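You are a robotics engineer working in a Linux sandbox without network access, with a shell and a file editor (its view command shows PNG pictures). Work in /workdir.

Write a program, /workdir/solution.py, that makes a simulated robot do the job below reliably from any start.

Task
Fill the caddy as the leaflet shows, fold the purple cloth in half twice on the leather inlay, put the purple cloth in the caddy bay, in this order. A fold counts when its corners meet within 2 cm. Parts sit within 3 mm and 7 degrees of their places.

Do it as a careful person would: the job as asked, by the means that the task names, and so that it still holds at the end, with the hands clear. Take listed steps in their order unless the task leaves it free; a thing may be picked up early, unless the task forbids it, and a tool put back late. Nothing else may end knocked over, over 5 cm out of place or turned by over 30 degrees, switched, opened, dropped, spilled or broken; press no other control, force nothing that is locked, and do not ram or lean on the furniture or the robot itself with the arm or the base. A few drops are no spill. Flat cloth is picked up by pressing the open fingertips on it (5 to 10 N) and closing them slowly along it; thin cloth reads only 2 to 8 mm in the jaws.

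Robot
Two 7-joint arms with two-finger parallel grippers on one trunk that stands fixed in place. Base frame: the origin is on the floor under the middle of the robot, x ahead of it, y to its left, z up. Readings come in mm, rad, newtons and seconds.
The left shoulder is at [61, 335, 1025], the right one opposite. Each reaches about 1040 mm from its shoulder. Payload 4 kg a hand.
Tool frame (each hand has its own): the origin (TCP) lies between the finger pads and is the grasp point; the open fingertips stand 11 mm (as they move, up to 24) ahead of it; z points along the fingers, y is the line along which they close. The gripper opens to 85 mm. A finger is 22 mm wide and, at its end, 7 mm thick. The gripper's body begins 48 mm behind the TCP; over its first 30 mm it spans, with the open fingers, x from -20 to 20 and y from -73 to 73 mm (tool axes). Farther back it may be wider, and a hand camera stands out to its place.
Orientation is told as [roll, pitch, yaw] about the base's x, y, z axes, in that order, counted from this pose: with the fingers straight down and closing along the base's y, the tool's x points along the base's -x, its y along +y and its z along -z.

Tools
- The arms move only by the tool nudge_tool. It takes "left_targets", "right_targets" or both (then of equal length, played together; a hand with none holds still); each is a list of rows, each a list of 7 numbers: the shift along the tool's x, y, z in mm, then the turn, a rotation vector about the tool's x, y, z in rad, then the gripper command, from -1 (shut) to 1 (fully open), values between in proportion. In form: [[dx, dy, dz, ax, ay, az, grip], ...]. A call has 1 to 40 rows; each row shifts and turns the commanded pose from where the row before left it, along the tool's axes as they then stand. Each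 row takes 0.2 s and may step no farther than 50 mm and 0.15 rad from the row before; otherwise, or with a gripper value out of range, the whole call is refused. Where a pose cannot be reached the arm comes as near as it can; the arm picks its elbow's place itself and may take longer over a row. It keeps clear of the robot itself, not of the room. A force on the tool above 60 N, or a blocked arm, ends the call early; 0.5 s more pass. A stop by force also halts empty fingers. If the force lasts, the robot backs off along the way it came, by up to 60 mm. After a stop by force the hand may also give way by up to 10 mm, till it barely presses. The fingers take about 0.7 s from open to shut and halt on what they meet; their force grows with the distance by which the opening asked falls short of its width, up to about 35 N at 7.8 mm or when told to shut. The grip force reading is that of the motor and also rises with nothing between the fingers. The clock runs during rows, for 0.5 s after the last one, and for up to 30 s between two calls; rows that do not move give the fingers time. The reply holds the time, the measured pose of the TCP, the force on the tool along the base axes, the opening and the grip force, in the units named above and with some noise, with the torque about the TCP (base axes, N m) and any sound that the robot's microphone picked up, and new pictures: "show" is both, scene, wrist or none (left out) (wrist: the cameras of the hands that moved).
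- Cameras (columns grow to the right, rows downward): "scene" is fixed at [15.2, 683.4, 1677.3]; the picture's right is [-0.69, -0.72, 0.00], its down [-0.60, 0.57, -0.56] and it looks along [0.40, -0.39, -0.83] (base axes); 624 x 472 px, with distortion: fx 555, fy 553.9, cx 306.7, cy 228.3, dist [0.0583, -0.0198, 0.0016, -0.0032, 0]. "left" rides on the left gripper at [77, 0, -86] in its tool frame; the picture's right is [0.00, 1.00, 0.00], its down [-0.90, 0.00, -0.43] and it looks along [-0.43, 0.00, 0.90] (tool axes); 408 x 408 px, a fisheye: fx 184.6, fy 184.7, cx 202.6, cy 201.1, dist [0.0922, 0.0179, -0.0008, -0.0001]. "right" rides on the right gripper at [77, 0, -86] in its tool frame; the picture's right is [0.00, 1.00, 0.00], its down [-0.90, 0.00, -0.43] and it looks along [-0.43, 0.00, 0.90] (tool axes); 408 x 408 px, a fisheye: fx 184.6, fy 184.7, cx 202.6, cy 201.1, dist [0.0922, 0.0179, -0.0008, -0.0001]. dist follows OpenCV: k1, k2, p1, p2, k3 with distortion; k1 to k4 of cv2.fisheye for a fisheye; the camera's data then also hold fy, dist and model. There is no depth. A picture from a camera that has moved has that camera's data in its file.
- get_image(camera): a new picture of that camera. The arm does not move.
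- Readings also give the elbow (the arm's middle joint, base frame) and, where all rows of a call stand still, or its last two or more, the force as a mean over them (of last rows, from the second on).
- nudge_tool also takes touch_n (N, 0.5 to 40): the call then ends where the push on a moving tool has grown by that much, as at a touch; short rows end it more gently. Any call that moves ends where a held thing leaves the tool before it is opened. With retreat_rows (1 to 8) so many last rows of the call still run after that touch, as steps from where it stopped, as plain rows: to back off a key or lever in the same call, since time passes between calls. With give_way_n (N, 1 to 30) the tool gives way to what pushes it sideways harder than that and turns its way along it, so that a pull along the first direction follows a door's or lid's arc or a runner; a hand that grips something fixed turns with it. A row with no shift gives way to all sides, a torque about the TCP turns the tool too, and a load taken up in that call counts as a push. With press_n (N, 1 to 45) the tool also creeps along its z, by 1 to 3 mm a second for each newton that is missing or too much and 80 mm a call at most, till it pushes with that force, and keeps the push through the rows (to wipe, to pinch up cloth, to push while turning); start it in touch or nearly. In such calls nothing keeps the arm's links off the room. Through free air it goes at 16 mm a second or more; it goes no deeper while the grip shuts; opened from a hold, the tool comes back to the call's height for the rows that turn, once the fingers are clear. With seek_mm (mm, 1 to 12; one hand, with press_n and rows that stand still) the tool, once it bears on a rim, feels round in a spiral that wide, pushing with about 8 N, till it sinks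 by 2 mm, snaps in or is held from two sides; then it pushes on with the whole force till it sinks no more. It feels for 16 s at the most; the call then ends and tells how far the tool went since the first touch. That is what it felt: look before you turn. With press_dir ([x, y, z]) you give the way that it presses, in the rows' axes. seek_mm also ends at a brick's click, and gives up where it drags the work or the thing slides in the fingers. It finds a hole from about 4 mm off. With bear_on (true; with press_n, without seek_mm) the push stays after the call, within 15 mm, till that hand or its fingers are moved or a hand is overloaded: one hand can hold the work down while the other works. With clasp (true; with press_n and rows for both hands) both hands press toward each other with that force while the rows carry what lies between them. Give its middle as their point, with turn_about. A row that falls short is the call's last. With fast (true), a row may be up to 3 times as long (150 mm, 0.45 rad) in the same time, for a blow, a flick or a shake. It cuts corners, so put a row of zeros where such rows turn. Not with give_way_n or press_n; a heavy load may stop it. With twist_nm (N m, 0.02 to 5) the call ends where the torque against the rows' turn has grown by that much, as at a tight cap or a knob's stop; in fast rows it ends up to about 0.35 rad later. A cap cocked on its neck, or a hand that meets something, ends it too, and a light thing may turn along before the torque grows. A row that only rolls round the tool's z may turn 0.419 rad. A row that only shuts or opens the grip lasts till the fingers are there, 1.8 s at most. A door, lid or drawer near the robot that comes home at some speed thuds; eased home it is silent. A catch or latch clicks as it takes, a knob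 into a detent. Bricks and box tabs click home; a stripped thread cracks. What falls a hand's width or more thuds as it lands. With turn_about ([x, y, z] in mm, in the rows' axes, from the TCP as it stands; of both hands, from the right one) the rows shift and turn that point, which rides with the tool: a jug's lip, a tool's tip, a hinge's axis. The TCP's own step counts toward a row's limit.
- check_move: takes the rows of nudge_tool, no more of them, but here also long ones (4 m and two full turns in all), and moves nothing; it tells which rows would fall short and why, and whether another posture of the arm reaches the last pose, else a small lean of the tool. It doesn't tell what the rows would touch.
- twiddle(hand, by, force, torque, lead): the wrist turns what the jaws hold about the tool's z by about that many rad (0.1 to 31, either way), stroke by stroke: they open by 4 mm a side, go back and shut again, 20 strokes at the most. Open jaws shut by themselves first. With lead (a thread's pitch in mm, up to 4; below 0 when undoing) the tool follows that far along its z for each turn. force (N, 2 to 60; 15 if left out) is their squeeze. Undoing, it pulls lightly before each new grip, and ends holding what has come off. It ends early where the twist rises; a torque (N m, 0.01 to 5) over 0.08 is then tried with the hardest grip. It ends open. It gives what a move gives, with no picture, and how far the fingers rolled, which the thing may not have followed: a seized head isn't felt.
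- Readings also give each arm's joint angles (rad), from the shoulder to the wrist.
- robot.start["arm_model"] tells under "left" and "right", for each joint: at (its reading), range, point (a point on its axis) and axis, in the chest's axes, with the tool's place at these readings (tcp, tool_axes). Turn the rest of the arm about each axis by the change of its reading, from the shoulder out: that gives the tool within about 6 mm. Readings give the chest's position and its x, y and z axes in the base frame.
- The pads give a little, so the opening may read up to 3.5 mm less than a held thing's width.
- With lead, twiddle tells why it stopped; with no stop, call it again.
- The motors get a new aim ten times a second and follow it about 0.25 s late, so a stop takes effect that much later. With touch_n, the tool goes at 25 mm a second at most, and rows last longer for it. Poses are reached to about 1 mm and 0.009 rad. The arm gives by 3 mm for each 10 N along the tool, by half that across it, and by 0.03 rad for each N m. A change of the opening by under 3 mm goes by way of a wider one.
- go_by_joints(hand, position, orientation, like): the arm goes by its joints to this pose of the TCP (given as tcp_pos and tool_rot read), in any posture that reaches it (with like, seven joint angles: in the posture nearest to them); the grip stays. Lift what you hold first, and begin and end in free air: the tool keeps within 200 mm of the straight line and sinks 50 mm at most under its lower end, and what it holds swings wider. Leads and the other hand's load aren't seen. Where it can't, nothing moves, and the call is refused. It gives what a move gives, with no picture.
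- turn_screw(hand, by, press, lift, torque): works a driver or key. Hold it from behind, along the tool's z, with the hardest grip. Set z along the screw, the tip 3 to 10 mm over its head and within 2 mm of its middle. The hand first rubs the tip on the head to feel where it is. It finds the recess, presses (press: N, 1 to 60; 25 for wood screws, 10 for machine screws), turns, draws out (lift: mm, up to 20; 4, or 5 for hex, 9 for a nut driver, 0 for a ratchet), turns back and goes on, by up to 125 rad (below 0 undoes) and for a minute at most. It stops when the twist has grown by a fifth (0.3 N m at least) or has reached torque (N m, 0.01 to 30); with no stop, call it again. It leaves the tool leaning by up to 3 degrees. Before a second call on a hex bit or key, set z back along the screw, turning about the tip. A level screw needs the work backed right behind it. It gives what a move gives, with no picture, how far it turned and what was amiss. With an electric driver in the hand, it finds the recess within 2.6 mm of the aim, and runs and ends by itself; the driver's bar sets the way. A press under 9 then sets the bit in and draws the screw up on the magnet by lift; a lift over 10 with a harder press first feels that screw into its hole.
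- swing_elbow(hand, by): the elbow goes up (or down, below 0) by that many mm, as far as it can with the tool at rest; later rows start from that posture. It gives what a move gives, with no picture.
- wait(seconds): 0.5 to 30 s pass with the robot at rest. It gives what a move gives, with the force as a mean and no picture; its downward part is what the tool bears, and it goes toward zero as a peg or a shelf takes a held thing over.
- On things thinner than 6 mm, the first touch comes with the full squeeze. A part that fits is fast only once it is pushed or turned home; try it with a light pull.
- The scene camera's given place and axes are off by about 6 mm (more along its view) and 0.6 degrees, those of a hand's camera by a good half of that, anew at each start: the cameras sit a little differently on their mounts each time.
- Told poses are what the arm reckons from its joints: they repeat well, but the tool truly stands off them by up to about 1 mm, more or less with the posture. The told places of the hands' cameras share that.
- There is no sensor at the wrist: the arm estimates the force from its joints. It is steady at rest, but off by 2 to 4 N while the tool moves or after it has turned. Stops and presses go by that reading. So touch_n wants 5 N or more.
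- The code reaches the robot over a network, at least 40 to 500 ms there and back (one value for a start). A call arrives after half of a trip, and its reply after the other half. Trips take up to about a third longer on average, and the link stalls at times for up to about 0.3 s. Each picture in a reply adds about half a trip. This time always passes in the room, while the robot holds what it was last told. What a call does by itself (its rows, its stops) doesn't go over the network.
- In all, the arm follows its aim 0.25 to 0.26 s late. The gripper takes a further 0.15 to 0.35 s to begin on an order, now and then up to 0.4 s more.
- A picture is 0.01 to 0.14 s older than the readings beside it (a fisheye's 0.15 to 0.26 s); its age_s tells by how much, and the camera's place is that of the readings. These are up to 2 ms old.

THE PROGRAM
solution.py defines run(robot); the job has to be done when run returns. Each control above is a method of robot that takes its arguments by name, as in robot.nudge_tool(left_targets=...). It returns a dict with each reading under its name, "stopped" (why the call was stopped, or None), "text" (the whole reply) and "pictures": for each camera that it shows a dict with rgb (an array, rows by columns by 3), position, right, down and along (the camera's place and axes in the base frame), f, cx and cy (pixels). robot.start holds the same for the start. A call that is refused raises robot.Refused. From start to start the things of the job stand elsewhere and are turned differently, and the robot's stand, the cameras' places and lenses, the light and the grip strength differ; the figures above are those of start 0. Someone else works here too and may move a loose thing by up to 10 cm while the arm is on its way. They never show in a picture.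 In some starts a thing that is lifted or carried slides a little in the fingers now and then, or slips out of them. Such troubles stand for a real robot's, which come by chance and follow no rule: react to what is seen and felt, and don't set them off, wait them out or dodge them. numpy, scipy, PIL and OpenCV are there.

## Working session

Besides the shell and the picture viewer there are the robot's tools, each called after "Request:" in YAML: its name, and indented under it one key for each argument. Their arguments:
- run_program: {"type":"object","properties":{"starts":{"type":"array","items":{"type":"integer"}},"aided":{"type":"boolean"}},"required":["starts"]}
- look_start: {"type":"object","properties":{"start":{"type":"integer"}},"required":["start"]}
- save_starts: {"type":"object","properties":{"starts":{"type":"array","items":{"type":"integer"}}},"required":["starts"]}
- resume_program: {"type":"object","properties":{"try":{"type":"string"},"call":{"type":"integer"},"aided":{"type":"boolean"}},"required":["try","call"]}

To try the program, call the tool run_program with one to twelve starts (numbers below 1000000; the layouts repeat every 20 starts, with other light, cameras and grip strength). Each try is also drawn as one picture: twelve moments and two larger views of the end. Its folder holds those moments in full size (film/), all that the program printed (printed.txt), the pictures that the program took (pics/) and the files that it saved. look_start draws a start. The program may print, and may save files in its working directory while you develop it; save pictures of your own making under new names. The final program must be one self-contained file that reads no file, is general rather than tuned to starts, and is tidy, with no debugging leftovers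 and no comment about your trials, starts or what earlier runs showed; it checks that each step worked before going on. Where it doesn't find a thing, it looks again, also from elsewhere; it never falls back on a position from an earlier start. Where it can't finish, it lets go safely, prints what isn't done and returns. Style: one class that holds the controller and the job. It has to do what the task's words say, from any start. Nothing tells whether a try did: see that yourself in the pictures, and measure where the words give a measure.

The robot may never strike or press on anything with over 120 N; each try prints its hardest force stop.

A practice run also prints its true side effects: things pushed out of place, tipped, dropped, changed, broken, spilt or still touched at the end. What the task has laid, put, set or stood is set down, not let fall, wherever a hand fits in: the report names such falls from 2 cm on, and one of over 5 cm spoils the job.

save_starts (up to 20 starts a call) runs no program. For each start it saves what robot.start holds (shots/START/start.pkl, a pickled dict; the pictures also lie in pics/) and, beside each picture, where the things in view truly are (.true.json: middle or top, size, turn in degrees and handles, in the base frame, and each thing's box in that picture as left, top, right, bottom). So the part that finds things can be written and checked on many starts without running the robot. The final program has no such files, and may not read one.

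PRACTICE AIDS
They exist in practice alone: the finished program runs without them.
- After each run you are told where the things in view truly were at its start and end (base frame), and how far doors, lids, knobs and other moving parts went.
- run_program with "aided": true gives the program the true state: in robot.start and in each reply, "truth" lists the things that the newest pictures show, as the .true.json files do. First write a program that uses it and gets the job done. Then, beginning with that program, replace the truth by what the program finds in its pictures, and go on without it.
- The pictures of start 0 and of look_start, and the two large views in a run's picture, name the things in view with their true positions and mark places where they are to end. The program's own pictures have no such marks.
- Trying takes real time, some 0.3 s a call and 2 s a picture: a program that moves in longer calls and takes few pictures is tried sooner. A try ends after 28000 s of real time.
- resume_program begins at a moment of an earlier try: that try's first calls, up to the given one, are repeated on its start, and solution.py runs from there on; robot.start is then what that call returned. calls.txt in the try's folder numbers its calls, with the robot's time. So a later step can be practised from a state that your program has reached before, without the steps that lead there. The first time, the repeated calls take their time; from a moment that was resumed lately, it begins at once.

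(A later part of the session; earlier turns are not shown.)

```bash
cd /workdir; ls; ls src dev; cat mk.sh; wc -l src/*; cat src/a_head.py src/b_geom.py
```

```text
dev
mk.sh
pics
runs
shots
solution.py
src
start0
v
dev:
base.py
base2.py
cam.py
cl.py
e1.py
e10.py
e11.py
e12.py
e13.py
e14.py
e15.py
e16.py
e17.py
e18.py
e19.py
e2.py
e20.py
e21.py
e22.py
e23.py
e3.py
e4.py
e5.py
e6.py
e7.py
e8.py
e9.py
ed.py
h1.py
lib.py
m1.py
m2.py
shape.py
sheet.py
show.py
slides.py
t1.py
t10.py
t11.py
t12.py
t13.py
t14.py
t15.py
t16.py
t17.py
t18.py
t19.py
t2.py
t20.py
t21.py
t22.py
t23.py
t24.py
t3.py
t4.py
t5.py
t6.py
t7.py
t8.py
t9.py
wrap.py

src:
a_head.py
b_geom.py
c_view.py
c_wparts.py
c_xcloth.py
d_ctl.py
e_parts.py
#!/bin/bash
# mk.sh [devmain [run call]]
cd /workdir; if [ -n "$1" ]; then cat src/[a-z]_*.py dev/wrap.py dev/$1.py > solution.py; else cat src/[a-z]_*.py > solution.py; fi
if [ -n "$2" ]; then python - $2 $3 >> solution.py <<'P'
import sys,pickle,base64,os
r,n='runs/'+sys.argv[1],int(sys.argv[2])
b=pickle.load(open(r+'/snap.pkl','rb'))[n] if os.path.exists(r+'/snap.pkl') else open(r+'/state.pkl','rb').read()
print('\nSTATE=%r; N0=%d'%(base64.b64encode(b),n))
P
fi
python -c "import ast;ast.parse(open('solution.py').read())"; python -m pyflakes solution.py 2>/dev/null | head
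   73 src/a_head.py
  111 src/b_geom.py
  225 src/c_view.py
  111 src/c_wparts.py
   18 src/c_xcloth.py
  141 src/d_ctl.py
  281 src/e_parts.py
  960 total
"""Fills the silver care caddy, folds the cloth twice and puts it in the caddy's bay.

Lengths are in mm and angles in degrees. A pose is [x, y, z, heading, tilt, roll]: the TCP, the way
that the hand camera stands out, how far the camera is raised, and the roll about the heading.
"""
from collections import namedtuple
from functools import cached_property
from itertools import product
from types import SimpleNamespace

import cv2
import numpy as np
from scipy.optimize import least_squares, minimize
from scipy.spatial.transform import Rotation

HANDS = ('left', 'right')
UP = np.array([0.0, 0.0, 1.0])
CORNERS = np.array([(-1.0, -1, 0), (1, -1, 0), (1, 1, 0), (-1, 1, 0)])

# Robot
UPPER_ARM, FOREARM, HAND_LENGTH, FULL_OPENING = 421.0, 314.0, 309.5, 85.0
EASY_JOINTS = [-0.3, 0.5, -0.6, 1.6, 0.3, 1.15, -0.5]
HOME = {'left': np.array([430.0, 330, 1060, 0, 10, 0]), 'right': np.array([400.0, -520, 1060, 0, 10, 0])}
FINGERS_DOWN = np.diag([1.0, -1.0, -1.0])
CAMERA_PLACE = np.array([77.0, 0.0, -87.0])
CAMERA_TURN = Rotation.from_euler('xyz', [-25.47, 0, 90], degrees=True).as_matrix()

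# Things of the job
TABLE_Z, CLEAR_Z = 740.0, 870.0  # with its TCP at CLEAR_Z a hand passes over every part
WORK_MIDDLE, WORK_HALF = np.array([520.0, 150.0, TABLE_Z]), np.array([340.0, 560.0])
INLAY_SIDE, CLOTH_SIDE = 370.0, 250.0
SIDE_ROOM = 480.0  # the left wrist goes no farther than this to the left of the inlay's middle
LEAFLET_WIDTH, LEAFLET_HEIGHT, LEAFLET_LEAN = 420.0, 265.0, 135.0
CADDY_SIZE, CADDY_HEIGHT, HOLE_DEPTH = np.array([312.0, 194.0]), 27.5, 23.0
BAY_MIDDLE, BAY_SIZE = np.array([-56.5, 0.0]), np.array([182.0, 187.0])

# Each colour ranges from a pale tone to a deep one: redness, blueness and lightness, as in View.tone_of.
# Glossy black takes its hue from what it mirrors.
COLOURS = {
    'white': ((0.0, 0.0, 0.5), (0.1, -0.12, -0.3)), 'black': ((0.05, -0.08, -0.7), (0.1, -0.16, -1.7)),
    'green': ((-0.17, -0.32, -0.4), (-0.45, -0.58, -1.3)), 'blue': ((-0.12, 0.24, -0.4), (-0.3, 0.48, -1.2)),
    'ochre': ((0.25, -0.58, -0.35), (0.3, -1.15, -0.95)), 'yellow': ((0.1, -0.44, 0.25), (0.24, -0.68, -0.55)),
    'brown': ((0.24, -0.3, -0.3), (0.3, -0.45, -1.3)), 'orange': ((0.45, -0.38, -0.4), (0.68, -0.95, -1.0)),
    'red': ((0.56, -0.14, -0.7), (1.05, -0.45, -1.35)), 'glossy': ((0.2, -0.1, -1.25), (0.2, -0.1, -1.7)),
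    'brass': ((0.42, -0.4, -0.4), (0.25, -0.9, -0.6))}
TONE_SPREADS = np.array([(0.2, 0.3, 0.2) if name == 'glossy' else (0.08, 0.1, 0.25) for name in COLOURS], np.float32)
ROOM_HUE = np.array([0.2, -0.25])  # redness and blueness of the whole workplace, without a colour cast
CLOTH_GLOW = (0.05, 0.38, 0.0)  # what the cloth adds to the tone of a side that is lit from it

# A part is a stack of cylinders (from, to, radius, colour); its hole is (x, y, radius) on the caddy.
# The parts are listed as the leaflet has them: first the three large ones, then the four small ones.
Part = namedtuple('Part', 'name width height grip_at hole bands')
PARTS = (
    Part('silver dip jar', 48, 50, 46, (123.8, 59.5, 24.2), ((0, 37, 23.7, 'white'), (37, 48.5, 23.7, 'blue'))),
    Part('rinse bottle', 32, 74, 52, (125.8, -61.5, 16.3),
         ((0, 58, 15.7, 'green'), (58, 60, 13.7, 'green'), (60, 74, 8.75, 'black'))),
    Part('polish bottle', 38, 80, 58, (125.8, -3.0, 19.3),
         ((0, 64, 18.5, 'blue'), (64, 66.5, 14.8, 'blue'), (66.5, 79, 11.75, 'white'))),
    Part('rouge stick', 27, 58, 50, (66.1, 65.4, 13.85), ((0, 41, 13, 'red'), (41, 57, 13.1, 'yellow'))),
    Part('wax stick', 19, 60, 50, (66.1, -26.8, 9.9), ((0, 46, 9.2, 'orange'), (46, 59, 9.1, 'black'))),
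    Part('swab tube', 23, 64, 52, (66.1, 17.8, 11.85), ((0, 51, 11.1, 'ochre'), (51, 63, 11.1, 'white'))),
    Part('dusting brush', 19, 72, 60, (66.1, -68.5, 7.8),
         ((0, 38, 6.75, 'glossy'), (38, 51, 7.6, 'brass'), (51, 58, 7.6, 'brown'), (58, 69.5, 8.6, 'brown'))),
)
LABEL_DEPTH = 22.0  # a label may cover so much of the upper end of a part's body
Sighting = namedtuple('Sighting', 'foot axis score contrast')
Outline = namedtuple('Outline', 'corners border area')  # the cloth from above; its corners go anticlockwise
# How the left hand holds a part when that is upright: its tilt, and its TCP from the part's foot.
Hold = namedtuple('Hold', 'part tilt ahead up')


class Trouble(Exception):
    """A step did not work out."""


# ---------------------------------------------------------------- geometry

def norm(v):
    return np.linalg.norm(v, axis=-1)


def unit(v):
    return v / (norm(v)[..., None] + 1e-12)


def wrap(angle, period=360):
    return (angle + period / 2) % period - period / 2


def toward(angle):
    """The level unit vector with this azimuth."""
    a = np.radians(angle)
    return np.stack([np.cos(a), np.sin(a), 0 * a], -1)


def azimuth(v):
    return np.degrees(np.arctan2(v[..., 1], v[..., 0]))


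def yawed(angle):
    return Rotation.from_euler('z', angle, degrees=True).as_matrix()


def placed(spot, points):
    """Points given on a thing, in the base frame; spot is the thing's [x, y, z, yaw]."""
    return spot[:3] + np.asarray(points, float) @ yawed(spot[3]).T


def raised(pose, by):
    return pose + np.array([0, 0, by, 0, 0, 0])


def tool_axes(pose):
    angles = np.asarray(pose, float)[..., [3, 5, 4]] * [1, 1, -1]
    axes = Rotation.from_euler('ZXY', angles.reshape(-1, 3), degrees=True).as_matrix() @ FINGERS_DOWN
    return axes.reshape(*angles.shape, 3)


def wrist_of(pose):
    return pose[..., :3] - HAND_LENGTH * tool_axes(pose)[..., 2]


def poses_at(point, headings, tilts):
    return np.array([[*point, heading, tilt, 0] for heading in headings for tilt in tilts], float)


def camera_over(point, z, angles):
    """The pose with its TCP at the height z and its camera straight above the point."""
    return np.r_[(point - tool_axes([0, 0, 0, *angles]) @ CAMERA_PLACE)[:2], z, angles]


def tip_length(opening):
    """How far the fingertips stand ahead of the TCP."""
    return max(11.0, np.sqrt(57.15 ** 2 - (opening / 2 - 5) ** 2) - 32.8)


def tips_at(point, angles, opening=0.0):
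    """The pose with the middle of the fingertips over the point and their lowest edge level with it."""
    pose = np.concatenate(np.broadcast_arrays(point, angles), -1, dtype=float)
    axes = tool_axes(pose)
    pose[..., :3] -= axes[..., 2] * tip_length(opening)
    pose[..., 2] += abs(axes[..., 2, :2]) @ [10, opening / 2 + 6]
    return pose


def arm_strain(shoulder, poses):
    """For each pose, 0 where the arm stands easily, rising to 1 near a joint's end or a straight wrist."""
    poses = np.atleast_2d(poses)
    axes = tool_axes(poses)
    fingers, camera = axes[:, :, 2], axes[:, :, 0]
    reach = wrist_of(poses) - shoulder
    span, out = norm(reach), unit(reach)
    sideways = unit(np.cross(UP, out))
    bend = np.clip((FOREARM ** 2 + span ** 2 - UPPER_ARM ** 2) / (2 * FOREARM * span), -1, 1)[:, None]
    forearm = out * bend - np.cross(out, sideways) * np.sqrt(1 - bend ** 2)
    pitch = np.degrees(np.arccos(np.clip((forearm * fingers).sum(1), -1, 1)))
    hinge = unit(np.cross(forearm, fingers) + 0.3 * sideways)
    twist = np.degrees(np.arctan2((camera * hinge).sum(1), (camera * np.cross(fingers, hinge)).sum(1)))
    return np.max([0 * span, (span - 650) / 60, (350 - span) / 70, (abs(twist) - 100) / 38,
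                   (pitch - 92) / 18, (35 - pitch) / 25], 0)


def hand_clearance(poses, opening, points):
    """For each pose, the least distance between the hand with its camera and the points."""
    poses = np.atleast_2d(poses)
    tip, half = tip_length(opening), opening / 2
    boxes = np.array([  # from and to along the tool's x, half the size along its y, from and to along its z
        (-11, 11, half + 7.5, tip - 18, tip), (-14, 14, half + 14, tip - 38, tip - 18),
        (-20, 20, half + 31, tip - 60, tip - 38), (-38, 38, 73, -140, tip - 60),
        (0, 100, 45, -140, -70), (-65, 65, 65, -330, -110)])
    local = np.einsum('npi,nij->npj', points - poses[:, None, :3], tool_axes(poses))
    x, y, z = (local[..., i, None] for i in range(3))
    gaps = (np.maximum(boxes[:, 0] - x, x - boxes[:, 1]), abs(y) - boxes[:, 2],
            np.maximum(boxes[:, 3] - z, z - boxes[:, 4]))
    return np.sqrt(sum(np.maximum(gap, 0) ** 2 for gap in gaps).min(axis=(1, 2)))


def hull_points(part, foot, axis=UP):
    """Points spread over the surface of a part."""
    first = unit(np.cross(axis, [0.6, 0.8, 0.01]))
    ring = toward(np.arange(0, 360, 30.0))[:, :2] @ np.array([first, np.cross(axis, first)])
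    heights = np.linspace(0, part.height, 7)
    radii = [max(r for low, high, r, _ in part.bands if low - 6 <= h <= high + 6) for h in heights]
    return np.vstack([foot + h * axis + r * ring for h, r in zip(heights, radii)])
```

```bash
cd /workdir; cat src/c_view.py src/c_xcloth.py
```

```text
# ---------------------------------------------------------------- pictures

class View:
    """A picture of the left hand's camera, corrected by its mount (a shift, a turn, a zoom) and its colour cast."""

    def __init__(self, reply, mount, cast):
        picture = reply['pictures']['left']
        self.rgb = cv2.GaussianBlur(np.asarray(picture['rgb'], np.float32), (0, 0), 0.6)
        self.told_focal = np.array([picture['f'], picture['fy']])
        self.centre = np.array([picture['cx'], picture['cy']])
        self.lens = np.r_[picture['dist'][3::-1], 1.0]
        self.told = np.array([picture['right'], picture['down'], picture['along']]).T
        self.tcp, self.tool = np.array(reply['left_tcp_pos']), self.told @ CAMERA_TURN.T
        self.remount(mount)
        self.clear = self.clear_part(reply['left_grip_width'])
        self.neutral = np.float32([*cast, np.log(np.percentile(self.rgb[self.clear > 0].mean(-1), 70) + 8)])
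        self.tone = self.tone_of(self.rgb)

    def remount(self, mount):
        self.place = self.tcp + self.tool @ (CAMERA_PLACE + mount[:3])
        self.axes = self.told @ Rotation.from_rotvec(mount[3:6], degrees=True).as_matrix()
        self.focal = self.told_focal * (1 + mount[6])

    def project(self, points):
        q = (points - self.place) @ self.axes
        aside = norm(q[..., :2]) + 1e-9
        angle = np.arctan2(aside, q[..., 2])
        return q[..., :2] * (angle * np.polyval(self.lens, angle ** 2) / aside)[..., None] * self.focal + self.centre

    def on_level(self, pixels, z):
        """Where the pixels' rays meet the height z."""
        flat = (pixels - self.centre) / self.focal
        angles = np.linspace(0, 1.6, 800)
        angle = np.interp(norm(flat), angles * np.polyval(self.lens, angles ** 2), angles)[..., None]
        rays = np.concatenate([unit(flat) * np.sin(angle), np.cos(angle)], -1) @ self.axes.T
        return self.place + rays * ((z - self.place[2]) / np.minimum(rays[..., 2:], -1e-3))

    def clear_part(self, opening):
        """1 where the picture shows the room, 0 on the hand and outside the lens."""
        mask = np.zeros(self.rgb.shape[:2], np.uint8)
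        cv2.circle(mask, tuple(map(int, self.centre)), int(1.18 * self.focal[0]), 1, -1)
        tip, half = tip_length(opening), opening / 2
        cuts = [(12, half - 1, half + 9, tip + 1), (12, half - 1, half + 14, tip - 36),
                (20, 0.8 * half - 3, half + 24, tip - 48), (21, 12, 68, -70)]
        mask[int(self.centre[1] + 0.6 * self.focal[1]):] = 0
        for side, pair in product((-1, 1), zip(cuts, cuts[1:])):
            corners = np.array([(x, side * y, z) for wide, *ys, z in pair for x in (-wide, wide) for y in ys])
            pixels = self.project(self.tcp + corners @ self.tool.T)
            cv2.fillConvexPoly(mask, cv2.convexHull(pixels.astype(np.int32)), 0)
        return mask.astype(np.float32)

    def tone_of(self, rgb):
        """Redness, blueness and lightness, as logarithms."""
        red, green, blue = np.moveaxis(np.log(rgb.astype(np.float32) + 8), -1, 0)
        return np.dstack([red - green, blue - green, (red + green + blue) / 3]) - self.neutral

    @cached_property
    def ground(self):
        """The tone that the picture would have without the small things in it."""
        scale = min(1.0, 21 * max(self.place[2] - TABLE_Z - 60, 80) / (95 * self.focal[0]))
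        small = cv2.resize(np.dstack([self.rgb, self.clear]), None, fx=scale, fy=scale, interpolation=cv2.INTER_AREA)
        neutral = np.indices(small.shape[:2]).sum(0)[..., None] % 2 * 255
        median = cv2.medianBlur(np.where(small[..., 3:] > 0.5, small[..., :3], neutral).astype(np.uint8), 21)
        return self.tone_of(cv2.resize(median, self.clear.shape[::-1]))

    @cached_property
    def colours(self):
        """For each of COLOURS, how surely a pixel shows a small thing of that colour."""
        pale, deep = np.array(list(COLOURS.values()), np.float32).transpose(1, 0, 2)
        span, match = (deep - pale) / TONE_SPREADS, 0.0
        glow = ramp(self.ground[..., 1:2], -0.05, 0.25) * np.float32(CLOTH_GLOW)
        for tone in (self.tone, self.tone - glow):
            off = (tone[:, :, None] - pale) / TONE_SPREADS
            along = np.clip((off * span).sum(-1) / (span * span).sum(-1), 0, 1)
            match = np.maximum(match, np.exp(-0.25 * ((off - along[..., None] * span) ** 2).sum(-1)))
        return match * ramp(norm((self.tone - self.ground) / [0.1, 0.13, 0.3]), 0.5, 1.5)[..., None]

    @cached_property
    def dark(self):
        return ramp(self.ground[..., 2] - self.tone[..., 2], 0.1, 0.5)

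    @cached_property
    def purple(self):
        return ramp(self.tone[..., 1], -0.05, 0.12) * ramp(self.tone[..., 0], -0.02, 0.05)

    @cached_property
    def white(self):
        return ramp(self.tone[..., 1], -0.25, -0.15) * ramp(self.tone[..., 2], -0.25, -0.05) * (1 - self.purple)

    @cached_property
    def leather(self):
        """High on the inlay and on the cloth, low on the wood of the table."""
        return np.maximum(self.purple, ramp(self.tone[..., 0] + self.tone[..., 1], -0.08, 0.04))


def ramp(value, low, high):
    return np.clip((value - low) / (high - low), 0, 1)


def sample(image, pixels):
    """The image's values at the pixels, 0 outside it."""
    flat = np.asarray(pixels, np.float32).reshape(-1, 2)
    padded = np.pad(flat, ((0, 512 - len(flat) % 512), (0, 0))).reshape(-1, 512, 2)
    values = cv2.remap(image, padded, None, cv2.INTER_LINEAR).reshape(-1, *image.shape[2:])
    return values[:len(flat)].reshape(*pixels.shape[:-1], *image.shape[2:])


def level_grid(middle, half, step):
    xs, ys = (np.arange(-h, h + step / 2, step) for h in np.broadcast_to(half, 2))
    return middle + np.stack(np.meshgrid(xs, ys, [0.0], indexing='ij'), -1)[:, :, 0]


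def seen_at(views, feature, points):
    """A feature of the pictures at the points, nearer cameras counting more; nan where none sees them."""
    total = weights = 0.0
    for view in views:
        pixels = view.project(points)
        weight = (sample(view.clear, pixels) > 0.99) / norm(points - view.place) ** 3
        total, weights = total + weight * sample(getattr(view, feature), pixels), weights + weight
    return total / np.where(weights > 0, weights, np.nan)


def frame_points(size, step=4.0):
    """Points along the sides of a rectangle."""
    corners = CORNERS * [*size, 0] / 2
    return np.vstack([np.linspace(a, b, int(norm(b - a) / step), endpoint=False)
                      for a, b in zip(corners, np.roll(corners, -1, 0))])


def best_placement(views, feature, marks, middle, half, yaws, step=3.0):
    """The spot where a flat thing's marks, as (points, weight), agree best with a feature, and that score."""
    reach = int(max(norm(points).max() for points, _ in marks) / step) + 2
    grid = level_grid(middle, np.add(half, reach * step), step)
    image = np.nan_to_num(seen_at(views, feature, grid) - 0.5).astype(np.float32)
    best = None, -np.inf
    for yaw in yaws:
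        kernel = np.zeros((2 * reach + 1,) * 2, np.float32)
        for points, weight in marks:
            cells = np.rint(points @ yawed(yaw).T / step).astype(int) + reach
            np.add.at(kernel, (cells[:, 0], cells[:, 1]), weight / len(points))
        scores = cv2.matchTemplate(image, kernel, cv2.TM_CCORR)
        i, j = np.unravel_index(scores.argmax(), scores.shape)
        if scores[i, j] > best[1]:
            best = np.r_[grid[i + reach, j + reach], yaw], scores[i, j]
    return best


# ---------------------------------------------------------------- the flat things

def find_inlay(views):
    marks = [(frame_points([INLAY_SIDE + 12 * side] * 2), -side) for side in (-1, 1)]
    return best_placement(views, 'leather', marks, WORK_MIDDLE, WORK_HALF, np.arange(-45, 45, 3.0))


def find_leaflet(views):
    """The middle of the leaflet's lower edge; its x points away from the robot."""
    def line(start, end):
        return np.linspace((*start, 0), (*end, 0), 80)
    half = LEAFLET_WIDTH / 2
    marks = [(line((9, -half), (9, half)), 1), (line((-9, -half), (-9, half)), -0.6)]
    marks += [(line((5, side * (half + 15)), (15, side * (half + 40))), -0.2) for side in (-1, 1)]
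    return best_placement(views, 'white', marks, WORK_MIDDLE + [250, 0, 0], WORK_HALF, np.arange(-40, 41, 2.0))


def leaflet_points(spot):
    return placed(spot, [(u * LEAFLET_LEAN, v * LEAFLET_WIDTH, u * LEAFLET_HEIGHT)
                         for u in np.linspace(0, 1, 12) for v in np.linspace(-0.5, 0.5, 17)])


def hole_rings(parts, offsets, count=36):
    """Points round the parts' holes, as [hole, way round, offset from the rim]."""
    holes = np.array([part.hole for part in parts])[:, None, None]
    return holes * [1, 1, 0] + toward(np.arange(count) * 360 / count)[:, None] * (holes[..., 2] + offsets)[..., None]


def find_caddy(views, free, middle, half, yaws):
    """The middle of the caddy's top, from its dark frame and the free holes; its x points to the holes."""
    marks = [(frame_points(CADDY_SIZE - 7), 0.5), (frame_points(CADDY_SIZE + 16), -0.25),
             (frame_points(BAY_SIZE - 50) + [*BAY_MIDDLE, 0], -0.25)]
    if free:
        marks += [(hole_rings(free, np.array([gap])).reshape(-1, 3), weight * len(free) / len(PARTS))
                  for gap, weight in ((-4.5, 1), (4.5, -1))]
    spot, score = best_placement(views, 'dark', marks, np.r_[middle[:2], TABLE_Z + CADDY_HEIGHT], half, yaws)
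    return spot, score / (0.5 + len(free) / len(PARTS))


def rim_pixels(view, caddy, free):
    """The pixels on the rims of the free holes, and the holes (x, y, radius) that they belong to."""
    grey = view.rgb[..., :2].mean(-1)
    shifts = level_grid(np.zeros(3), 6, 1.0).reshape(-1, 1, 1, 1, 3)
    sides = sample(grey, view.project(placed(caddy, hole_rings(free, np.array([-1.5, 1.5]), 18)) + shifts))
    shift = shifts[np.diff(np.log(sides + 8)).sum(axis=(1, 2, 3)).argmax()]
    pixels = view.project(placed(caddy, hole_rings(free, np.linspace(-4, 4, 41))) + shift).reshape(-1, 41, 2)
    profiles = sample(grey, pixels)
    slopes = np.gradient(cv2.GaussianBlur(profiles, (13, 1), 2.0), axis=1)
    peak = slopes.argmax(1)[:, None]
    inner, outer = (np.take_along_axis(profiles, np.clip(peak + d, 0, 40), 1)[:, 0] for d in (-10, 10))
    good = (abs(peak[:, 0] - 20) < 15) & (outer > 1.3 * inner + 5) & (sample(view.clear, pixels).min(1) > 0.99)
    weights = np.maximum(slopes - 0.4 * slopes.max(1, keepdims=True), 1e-9) * (abs(np.arange(41) - peak) < 10)
    rims = np.einsum('nk,nkj->nj', weights / weights.sum(1, keepdims=True), pixels)
    return rims[good], np.repeat([part.hole for part in free], 36, axis=0)[good]


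def fit_caddy(views, caddy, free, mount=None):
    """Fits the caddy, and with a mount also that, to the holes' rims. Tells the share of the rims that fit."""
    rims = [rim_pixels(view, caddy, free) for view in views]
    slack = np.array([30, 30, 2] if mount is None else [30, 30, 10, 4, 4, 6, 0.5, 0.5, 0.5, 0.008])

    def fitted(change):
        change = change * slack
        return caddy + np.insert(change[:3], 2, 0), None if mount is None else mount + change[3:]

    def misses(change):
        (spot, new_mount), errors = fitted(change), []
        for view, (pixels, holes) in zip(views, rims):
            if mount is not None:
                view.remount(new_mount)
            errors.append(norm(view.on_level(pixels, spot[2]) - placed(spot, holes * [1, 1, 0])) - holes[:, 2])
        return np.concatenate([*errors, 0.3 * change])

    rough = least_squares(misses, 0 * slack, loss='soft_l1', f_scale=0.5).x
    change = least_squares(misses, rough, loss='cauchy', f_scale=0.4).x
    return *fitted(change), (abs(misses(change)[:-len(slack)]) < 0.8).sum() / (36 * len(free) * len(views))


# ---------------------------------------------------------------- the cloth

def find_cloth(view, middle, z):
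    """The outline of the largest purple patch at the height z, or None without one."""
    grid = level_grid(np.r_[middle[:2], z], 320, 1.0)
    purple = (np.nan_to_num(seen_at([view], 'purple', grid)) > 0.5).astype(np.uint8)
    patches, _ = cv2.findContours(cv2.morphologyEx(purple, cv2.MORPH_OPEN, np.ones((3, 3))),
                                  cv2.RETR_EXTERNAL, cv2.CHAIN_APPROX_NONE)
    patch = max(patches, key=cv2.contourArea, default=None)
    if patch is None or cv2.contourArea(patch) < 2500:
        return None
    border = grid[patch[:, 0, 1], patch[:, 0, 0]]
    yaw = cv2.minAreaRect(border[:, :2].astype(np.float32))[2]
    outward = border @ yawed(yaw) @ CORNERS.T
    weights = np.exp((outward - outward.max(0)) / 1.5)
    return Outline((weights / weights.sum(0)).T @ border, border, cv2.contourArea(patch))
```

```bash
cd /workdir; cat src/d_ctl.py; cat dev/wrap.py dev/m1.py dev/ed.py
```

```text
class CaddyJob:
    """The controller of both arms and the job that they do."""

    def __init__(self, robot):
        self.robot = robot
        self.reply = robot.start
        chest, chest_axes = np.array(self.reply['chest position']), np.array(self.reply['chest axes'])
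        self.shoulder, self.aim, self.opening = {}, {}, {}
        for hand in HANDS:
            model = robot.start['arm_model'][hand]
            self.shoulder[hand] = chest + np.array(model['point'][1]) @ chest_axes
            self.opening[hand] = FULL_OPENING
            spin = np.sign(np.dot(model['axis'][6], -np.array(model['tool_axes'][2])))
            heading = self.bearing(hand, self.reply[hand + '_tcp_pos'])
            heading += spin * np.degrees(self.reply[hand + '_joint angles'][6])
            self.aim[hand] = np.r_[0, 0, 0, heading, 0, 0]
            self.aim[hand] = self.pose(hand)
        self.mount, self.cast = np.zeros(7), np.zeros(2)
        self.inlay = self.caddy = self.leaflet = self.leaflet_points = self.held = None
        self.waiting = list(PARTS)  # the parts that are not in the caddy yet
        self.seen = {}  # where they were last seen

    # ------------------------------------------------------------ controller

    def bearing(self, hand, point):
        return azimuth(np.asarray(point, float)[:3] - self.shoulder[hand])

    def facing(self, hand, point, heading):
        """The heading, counted so that turning to it keeps the last joint off its end."""
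        bearing = self.bearing(hand, point)
        return bearing + wrap(heading - bearing)

    def pose(self, hand):
        axes = Rotation.from_euler('xyz', self.reply[hand + '_tool_rot']).as_matrix() @ yawed(180)
        heading, roll, dip = Rotation.from_matrix(axes).as_euler('ZXY', degrees=True)
        heading = self.aim[hand][3] + wrap(heading - self.aim[hand][3])
        return np.r_[self.reply[hand + '_tcp_pos'], heading, -dip, roll]

    def width(self, hand):
        return self.reply[hand + '_grip_width']

    def rows(self, paths, step, turn=0.14):
        """The rows that lead the hands together through their poses (each with or without an opening)."""
        rows = {hand: [] for hand in paths}
        at = {hand: np.r_[self.aim[hand], self.opening[hand]] for hand in paths}
        for goals in zip(*paths.values()):
            goals = {hand: np.r_[goal, at[hand][6]][:7] for hand, goal in zip(paths, goals)}
            count = max(max(norm(goals[h][:3] - at[h][:3]) / step,
                            np.radians(abs(goals[h][3:6] - at[h][3:6]).sum()) / turn) for h in paths)
            for hand, goal in goals.items():
                poses = np.linspace(at[hand], goal, max(1, int(np.ceil(count))) + 1)
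                axes = tool_axes(poses)
                shifts = np.einsum('ni,nij->nj', np.diff(poses[:, :3], axis=0), axes[:-1])
                turns = Rotation.from_matrix(axes[:-1].transpose(0, 2, 1) @ axes[1:]).as_rotvec()
                grip = float(np.clip(2 * goal[6] / FULL_OPENING - 1, -1, 1))
                rows[hand] += [[*map(float, s), *map(float, t), grip] for s, t in zip(shifts, turns)]
            at = goals
        return rows, at

    def move(self, paths, step=45.0, rest=0, **options):
        """Plays the paths; tells whether they were played to their end."""
        rows, ends = self.rows(paths, step)
        for hand in paths:
            rows[hand] += [[0.0] * 6 + rows[hand][-1][6:]] * rest
        for first in range(0, len(rows[hand]), 40):
            targets = {hand + '_targets': rows[hand][first:first + 40] for hand in paths}
            self.reply = self.robot.nudge_tool(**targets, **options)
            whole = not self.reply['stopped'] and 'out of reach' not in self.reply['text']
            if not whole:
                break
        for hand, end in ends.items():
            self.aim[hand], self.opening[hand] = end[:6], end[6]
            error = self.pose(hand) - end[:6]
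            settled = whole and 'press_n' not in options and norm(error[:3]) < 3
            self.aim[hand] = end[:6] + error * (0.5 if settled else 1.0)
        return whole

    def go(self, hand, *poses, **options):
        """Leads a hand through free air."""
        if not self.move({hand: poses}, **options):
            raise Trouble(f"the {hand} hand did not get there: {self.reply['stopped'] or 'out of reach'}")

    def feel(self, hand, pose, force=8):
        """Leads a hand gently toward a pose; tells whether it touched something on the way."""
        return not self.move({hand: [pose]}, step=10, touch_n=force)

    def settle(self, goals, within=0.4):
        """Trims the hands until they read their goals."""
        for _ in range(3):
            if all(norm(self.pose(hand)[:3] - goal[:3]) < within for hand, goal in goals.items()):
                break
            self.move({hand: [goal] for hand, goal in goals.items()}, rest=1)

    def set_jaws(self, hands, opening, rest=3, **options):
        return self.move({hand: [np.r_[self.aim[hand], opening]] for hand in hands}, rest=rest, **options)

    def awkwardness(self, hand, poses, opening, obstacles, room=20.0):
        """For each pose, a cost of the arm's strain and of a tight fit; 10 and more means that it won't do."""
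        strain = np.maximum(arm_strain(self.shoulder[hand], poses),
                            1 + (wrist_of(poses)[:, 1] - self.inlay[1] - SIDE_ROOM) / 60)
        clearance = hand_clearance(poses, opening, obstacles)
        return strain + 2.5 * np.maximum(0, 1 - clearance / room) + 10 * (strain > 1) + 10 * (clearance < 1)

    def lift_elbow(self, hand):
        """Swings an elbow that stands out sideways up again, to keep it off the walls."""
        sideways = unit(np.cross(UP, wrist_of(self.aim[hand]) - self.shoulder[hand]))
        if abs((self.reply[hand + '_elbow'] - self.shoulder[hand]) @ sideways) > 110:
            self.reply = self.robot.swing_elbow(hand=hand, by=250)

    def travel(self, hand, goal, step=45.0):
        """Leads a hand over the parts and round the leaflet to a pose."""
        start = self.aim[hand]
        first, last = (raised(pose, max(0, CLEAR_Z - 15 - pose[2])) for pose in (start, goal[:6]))
        middle = (first + last) / 2
        if self.leaflet is not None:
            def cost(back):
                via = middle - [back, 0, 0, 0, 0, 0]
                poses = np.vstack([np.linspace(first, via, 8), np.linspace(via, last, 8)])
                return self.awkwardness(hand, poses, FULL_OPENING, self.leaflet_points, 50).mean() + abs(back) / 900
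            middle[0] -= min((0, 50, 100, 160, 220, -60, -120), key=cost)
        if first[2] > start[2] + 5:
            self.go(hand, first, step=step)
        self.lift_elbow(hand)
        self.go(hand, np.r_[middle, goal[6:]], last, goal[:6], step=step)

    def ease_arm(self, hand, pose):
        """Takes a free hand to a pose in the open and gives its arm an easy posture."""
        self.travel(hand, pose)
        here = self.reply[hand + '_tcp_pos'], self.reply[hand + '_tool_rot']
        if abs(np.subtract(self.reply[hand + '_joint angles'], EASY_JOINTS))[[2, 4, 5]].max() > 0.6:
            self.reply = self.robot.go_by_joints(hand=hand, position=here[0], orientation=here[1], like=EASY_JOINTS)
            self.aim[hand] = self.pose(hand)

    def look(self, pose=None):
        """What the left hand's camera sees, from a pose or from where it is."""
        if pose is not None:
            self.travel('left', np.asarray(pose, float))
        self.move({'left': [self.aim['left']]}, show='wrist')
        return View(self.reply, self.mount, self.cast)

# ======== development wrapper
import pickle, traceback, inspect
np.set_printoptions(suppress=True, precision=1, linewidth=250)
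NOTES=open('notes.txt','w'); LOG=[]; T={}; JOB=[None]; SNAP={}; STATE=None; N0=0
def freeze(j):
    d={k:v for k,v in j.__dict__.items() if k not in('robot','reply','leaflet_points')}
    d['seen']={PARTS.index(p):tuple(v) for p,v in j.seen.items()}; d['waiting']=[PARTS.index(p) for p in j.waiting]
    d['held']=j.held and (PARTS.index(j.held.part),*j.held[1:])
    return pickle.dumps(d)
def thaw(j,b):
    import base64
    d=pickle.loads(base64.b64decode(b)); d.pop('leaflet_points',None)
    d['seen']={PARTS[i]:Sighting(*v) for i,v in d.get('seen',{}).items()}; d['waiting']=[PARTS[i] for i in d.get('waiting',[])]
    d['held']=d.get('held') and Hold(PARTS[d['held'][0]],*d['held'][1:])
    j.__dict__.update(d)
    if j.leaflet is not None: j.leaflet_points=leaflet_points(j.leaflet)
    for h in HANDS: j.aim[h]=j.pose(h)
def say(*a): print(*a, file=NOTES, flush=True)
def tfoot(n): return np.array(T[n]['centre'][:2]+[T[n]['foot_top_z'][0]],float)
class Spy:
    def __init__(s,r): s.r=r; s.start=r.start; s.Refused=r.Refused; s.n=0; s.far=0; s.farn=0; s.was=set(); s.note(r.start,'start')
    def note(s,rep,name):
        j=JOB[0]; held=j.held.part.name if j and j.held else None
        for t in rep.get('truth',[]):
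            o=T.get(t['name'])
            if o and 'centre' in t and t['name']!=held and t['name'] not in s.was and 'cloth' not in t['name'] and norm(np.array(t['centre'])-o['centre'])>3: say('   MOVED',s.n,rep['t'],t['name'],o['centre'],t['centre'],o.get('yaw'),t.get('yaw'),'tilt',t.get('tilt'),'tcp',rep['left_tcp_pos'])
            T[t['name']]=t
            if t['name']!=held: s.was.discard(t['name'])
        if held: s.was.add(held)
        if rep.get('pictures') and name!='start':
            st=[f.function for f in inspect.stack()[2:7]]
            r={k:v for k,v in rep.items() if k!='truth'}; r['T']=dict(T); r['n']=s.n; r['held']=held
            LOG.append(('/'.join(x for x in st if x not in('look','f','<listcomp>','g'))[:40],r))
    def __getattr__(s,name):
        def f(**k):
            j=JOB[0]
            if j: SNAP[s.n]=freeze(j)
            s.n+=1
            rep=getattr(s.r,name)(**k)
            if name!='check_move':
                if (rep['stopped'] and 'touch_n' not in k) or ('out of reach' in rep['text'] and name!='swing_elbow'): say('   STOP',s.n,rep['t'],name,(rep['stopped'] or rep['text'][-300:])[:200],rep['left_tcp_pos'])
                if name=='go_by_joints': say('   joints',k['hand'],s.n,rep[k['hand']+'_joint angles'])
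                for l in rep['text'].split('\n'):
                    if 'sound' in l or 'heard' in l: say('   SOUND',s.n,l[:150])
                s.note(rep,name)
                if j and j.inlay is not None and rep['left_elbow'][1]-j.inlay[1]>s.far: s.far=rep['left_elbow'][1]-j.inlay[1]; s.farn=s.n
            return rep
        return f
def spy(name,after):
    old=getattr(CaddyJob,name)
    def g(self,*a,**k):
        try: out=old(self,*a,**k)
        except Trouble as e: say('   TROUBLE in',name,self.robot.n,e); raise
        try: after(self,out,*a,**k)
        except Exception as e: say('   (spy',name,repr(e),')')
        return out
    setattr(CaddyJob,name,g)
def _scan(j,o,**k): say('scan',j.robot.n,' '.join('%s %.2f%s e%.0f'%(p.name[:3],s.score,'L'*int(s.axis[2]<.5),norm((middle_of(p,s)-T[p.name]['centre'])[:2]) if p.name in T else -1) for p,s in j.seen.items()))
def _grasp(j,o,p):
    s=j.seen[p]; say(p.name[:6],j.robot.n,'t%.0f'%j.reply['t'],'score %.2f %.1f'%(s.score,s.contrast),'err',(middle_of(p,s)-T[p.name]['centre']) if p.name in T else '','pose',j.aim['left'][3:5],'hold',np.array(j.held[1:]),'w',j.width('left'),'q',np.array(j.reply['left_joint angles'])[[2,4,5,6]])
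spy('scan',_scan); spy('grasp',_grasp)
spy('survey',lambda j,o:say('survey',j.robot.n,j.inlay,j.leaflet,j.caddy,np.round(j.mount*[1,1,1,10,10,10,100],1)))
spy('insert',lambda j,o:say('      in',o,j.robot.n,j.aim['left'][3:5],j.caddy))
spy('set_down',lambda j,o:say('      set down',j.robot.n,j.aim['left']))
spy('find_holes',lambda j,o,v:say('   find_holes',j.robot.n,j.caddy))
def run(robot):
    j=JOB[0]=CaddyJob(Spy(robot))
    if STATE: thaw(j,STATE); j.robot.n=N0
    try: main(j)
    except Exception: say(traceback.format_exc()); print(traceback.format_exc()[-600:])
    say('end',j.robot.n,j.reply['t'],'elbow',j.robot.far,j.robot.farn)
    st={k:v for k,v in j.__dict__.items() if k not in('robot','reply','seen','waiting','held')}
    SNAP[j.robot.n]=freeze(j); pickle.dump(SNAP,open('snap.pkl','wb')); pickle.dump(st,open('state.pkl','wb')); pickle.dump(LOG,open('log.pkl','wb'))
def main(j):
    j.survey(); j.fill_caddy()
    j.look(camera_over(placed(j.caddy,[20,0,0]),900,[0,15,0]))
    j.look(camera_over(j.inlay[:3]+[20,0,0],930,[0,15,0]))
def sub(p,a,b):
    p='/workdir/'+p; s=open(p).read(); assert s.count(a)==1,(p,a,s.count(a)); open(p,'w').write(s.replace(a,b))
def between(p,a,b,new):
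    p='/workdir/'+p; s=open(p).read(); i=s.index(a); k=s.index(b,i) if b else len(s); open(p,'w').write(s[:i]+new+s[k:])
```

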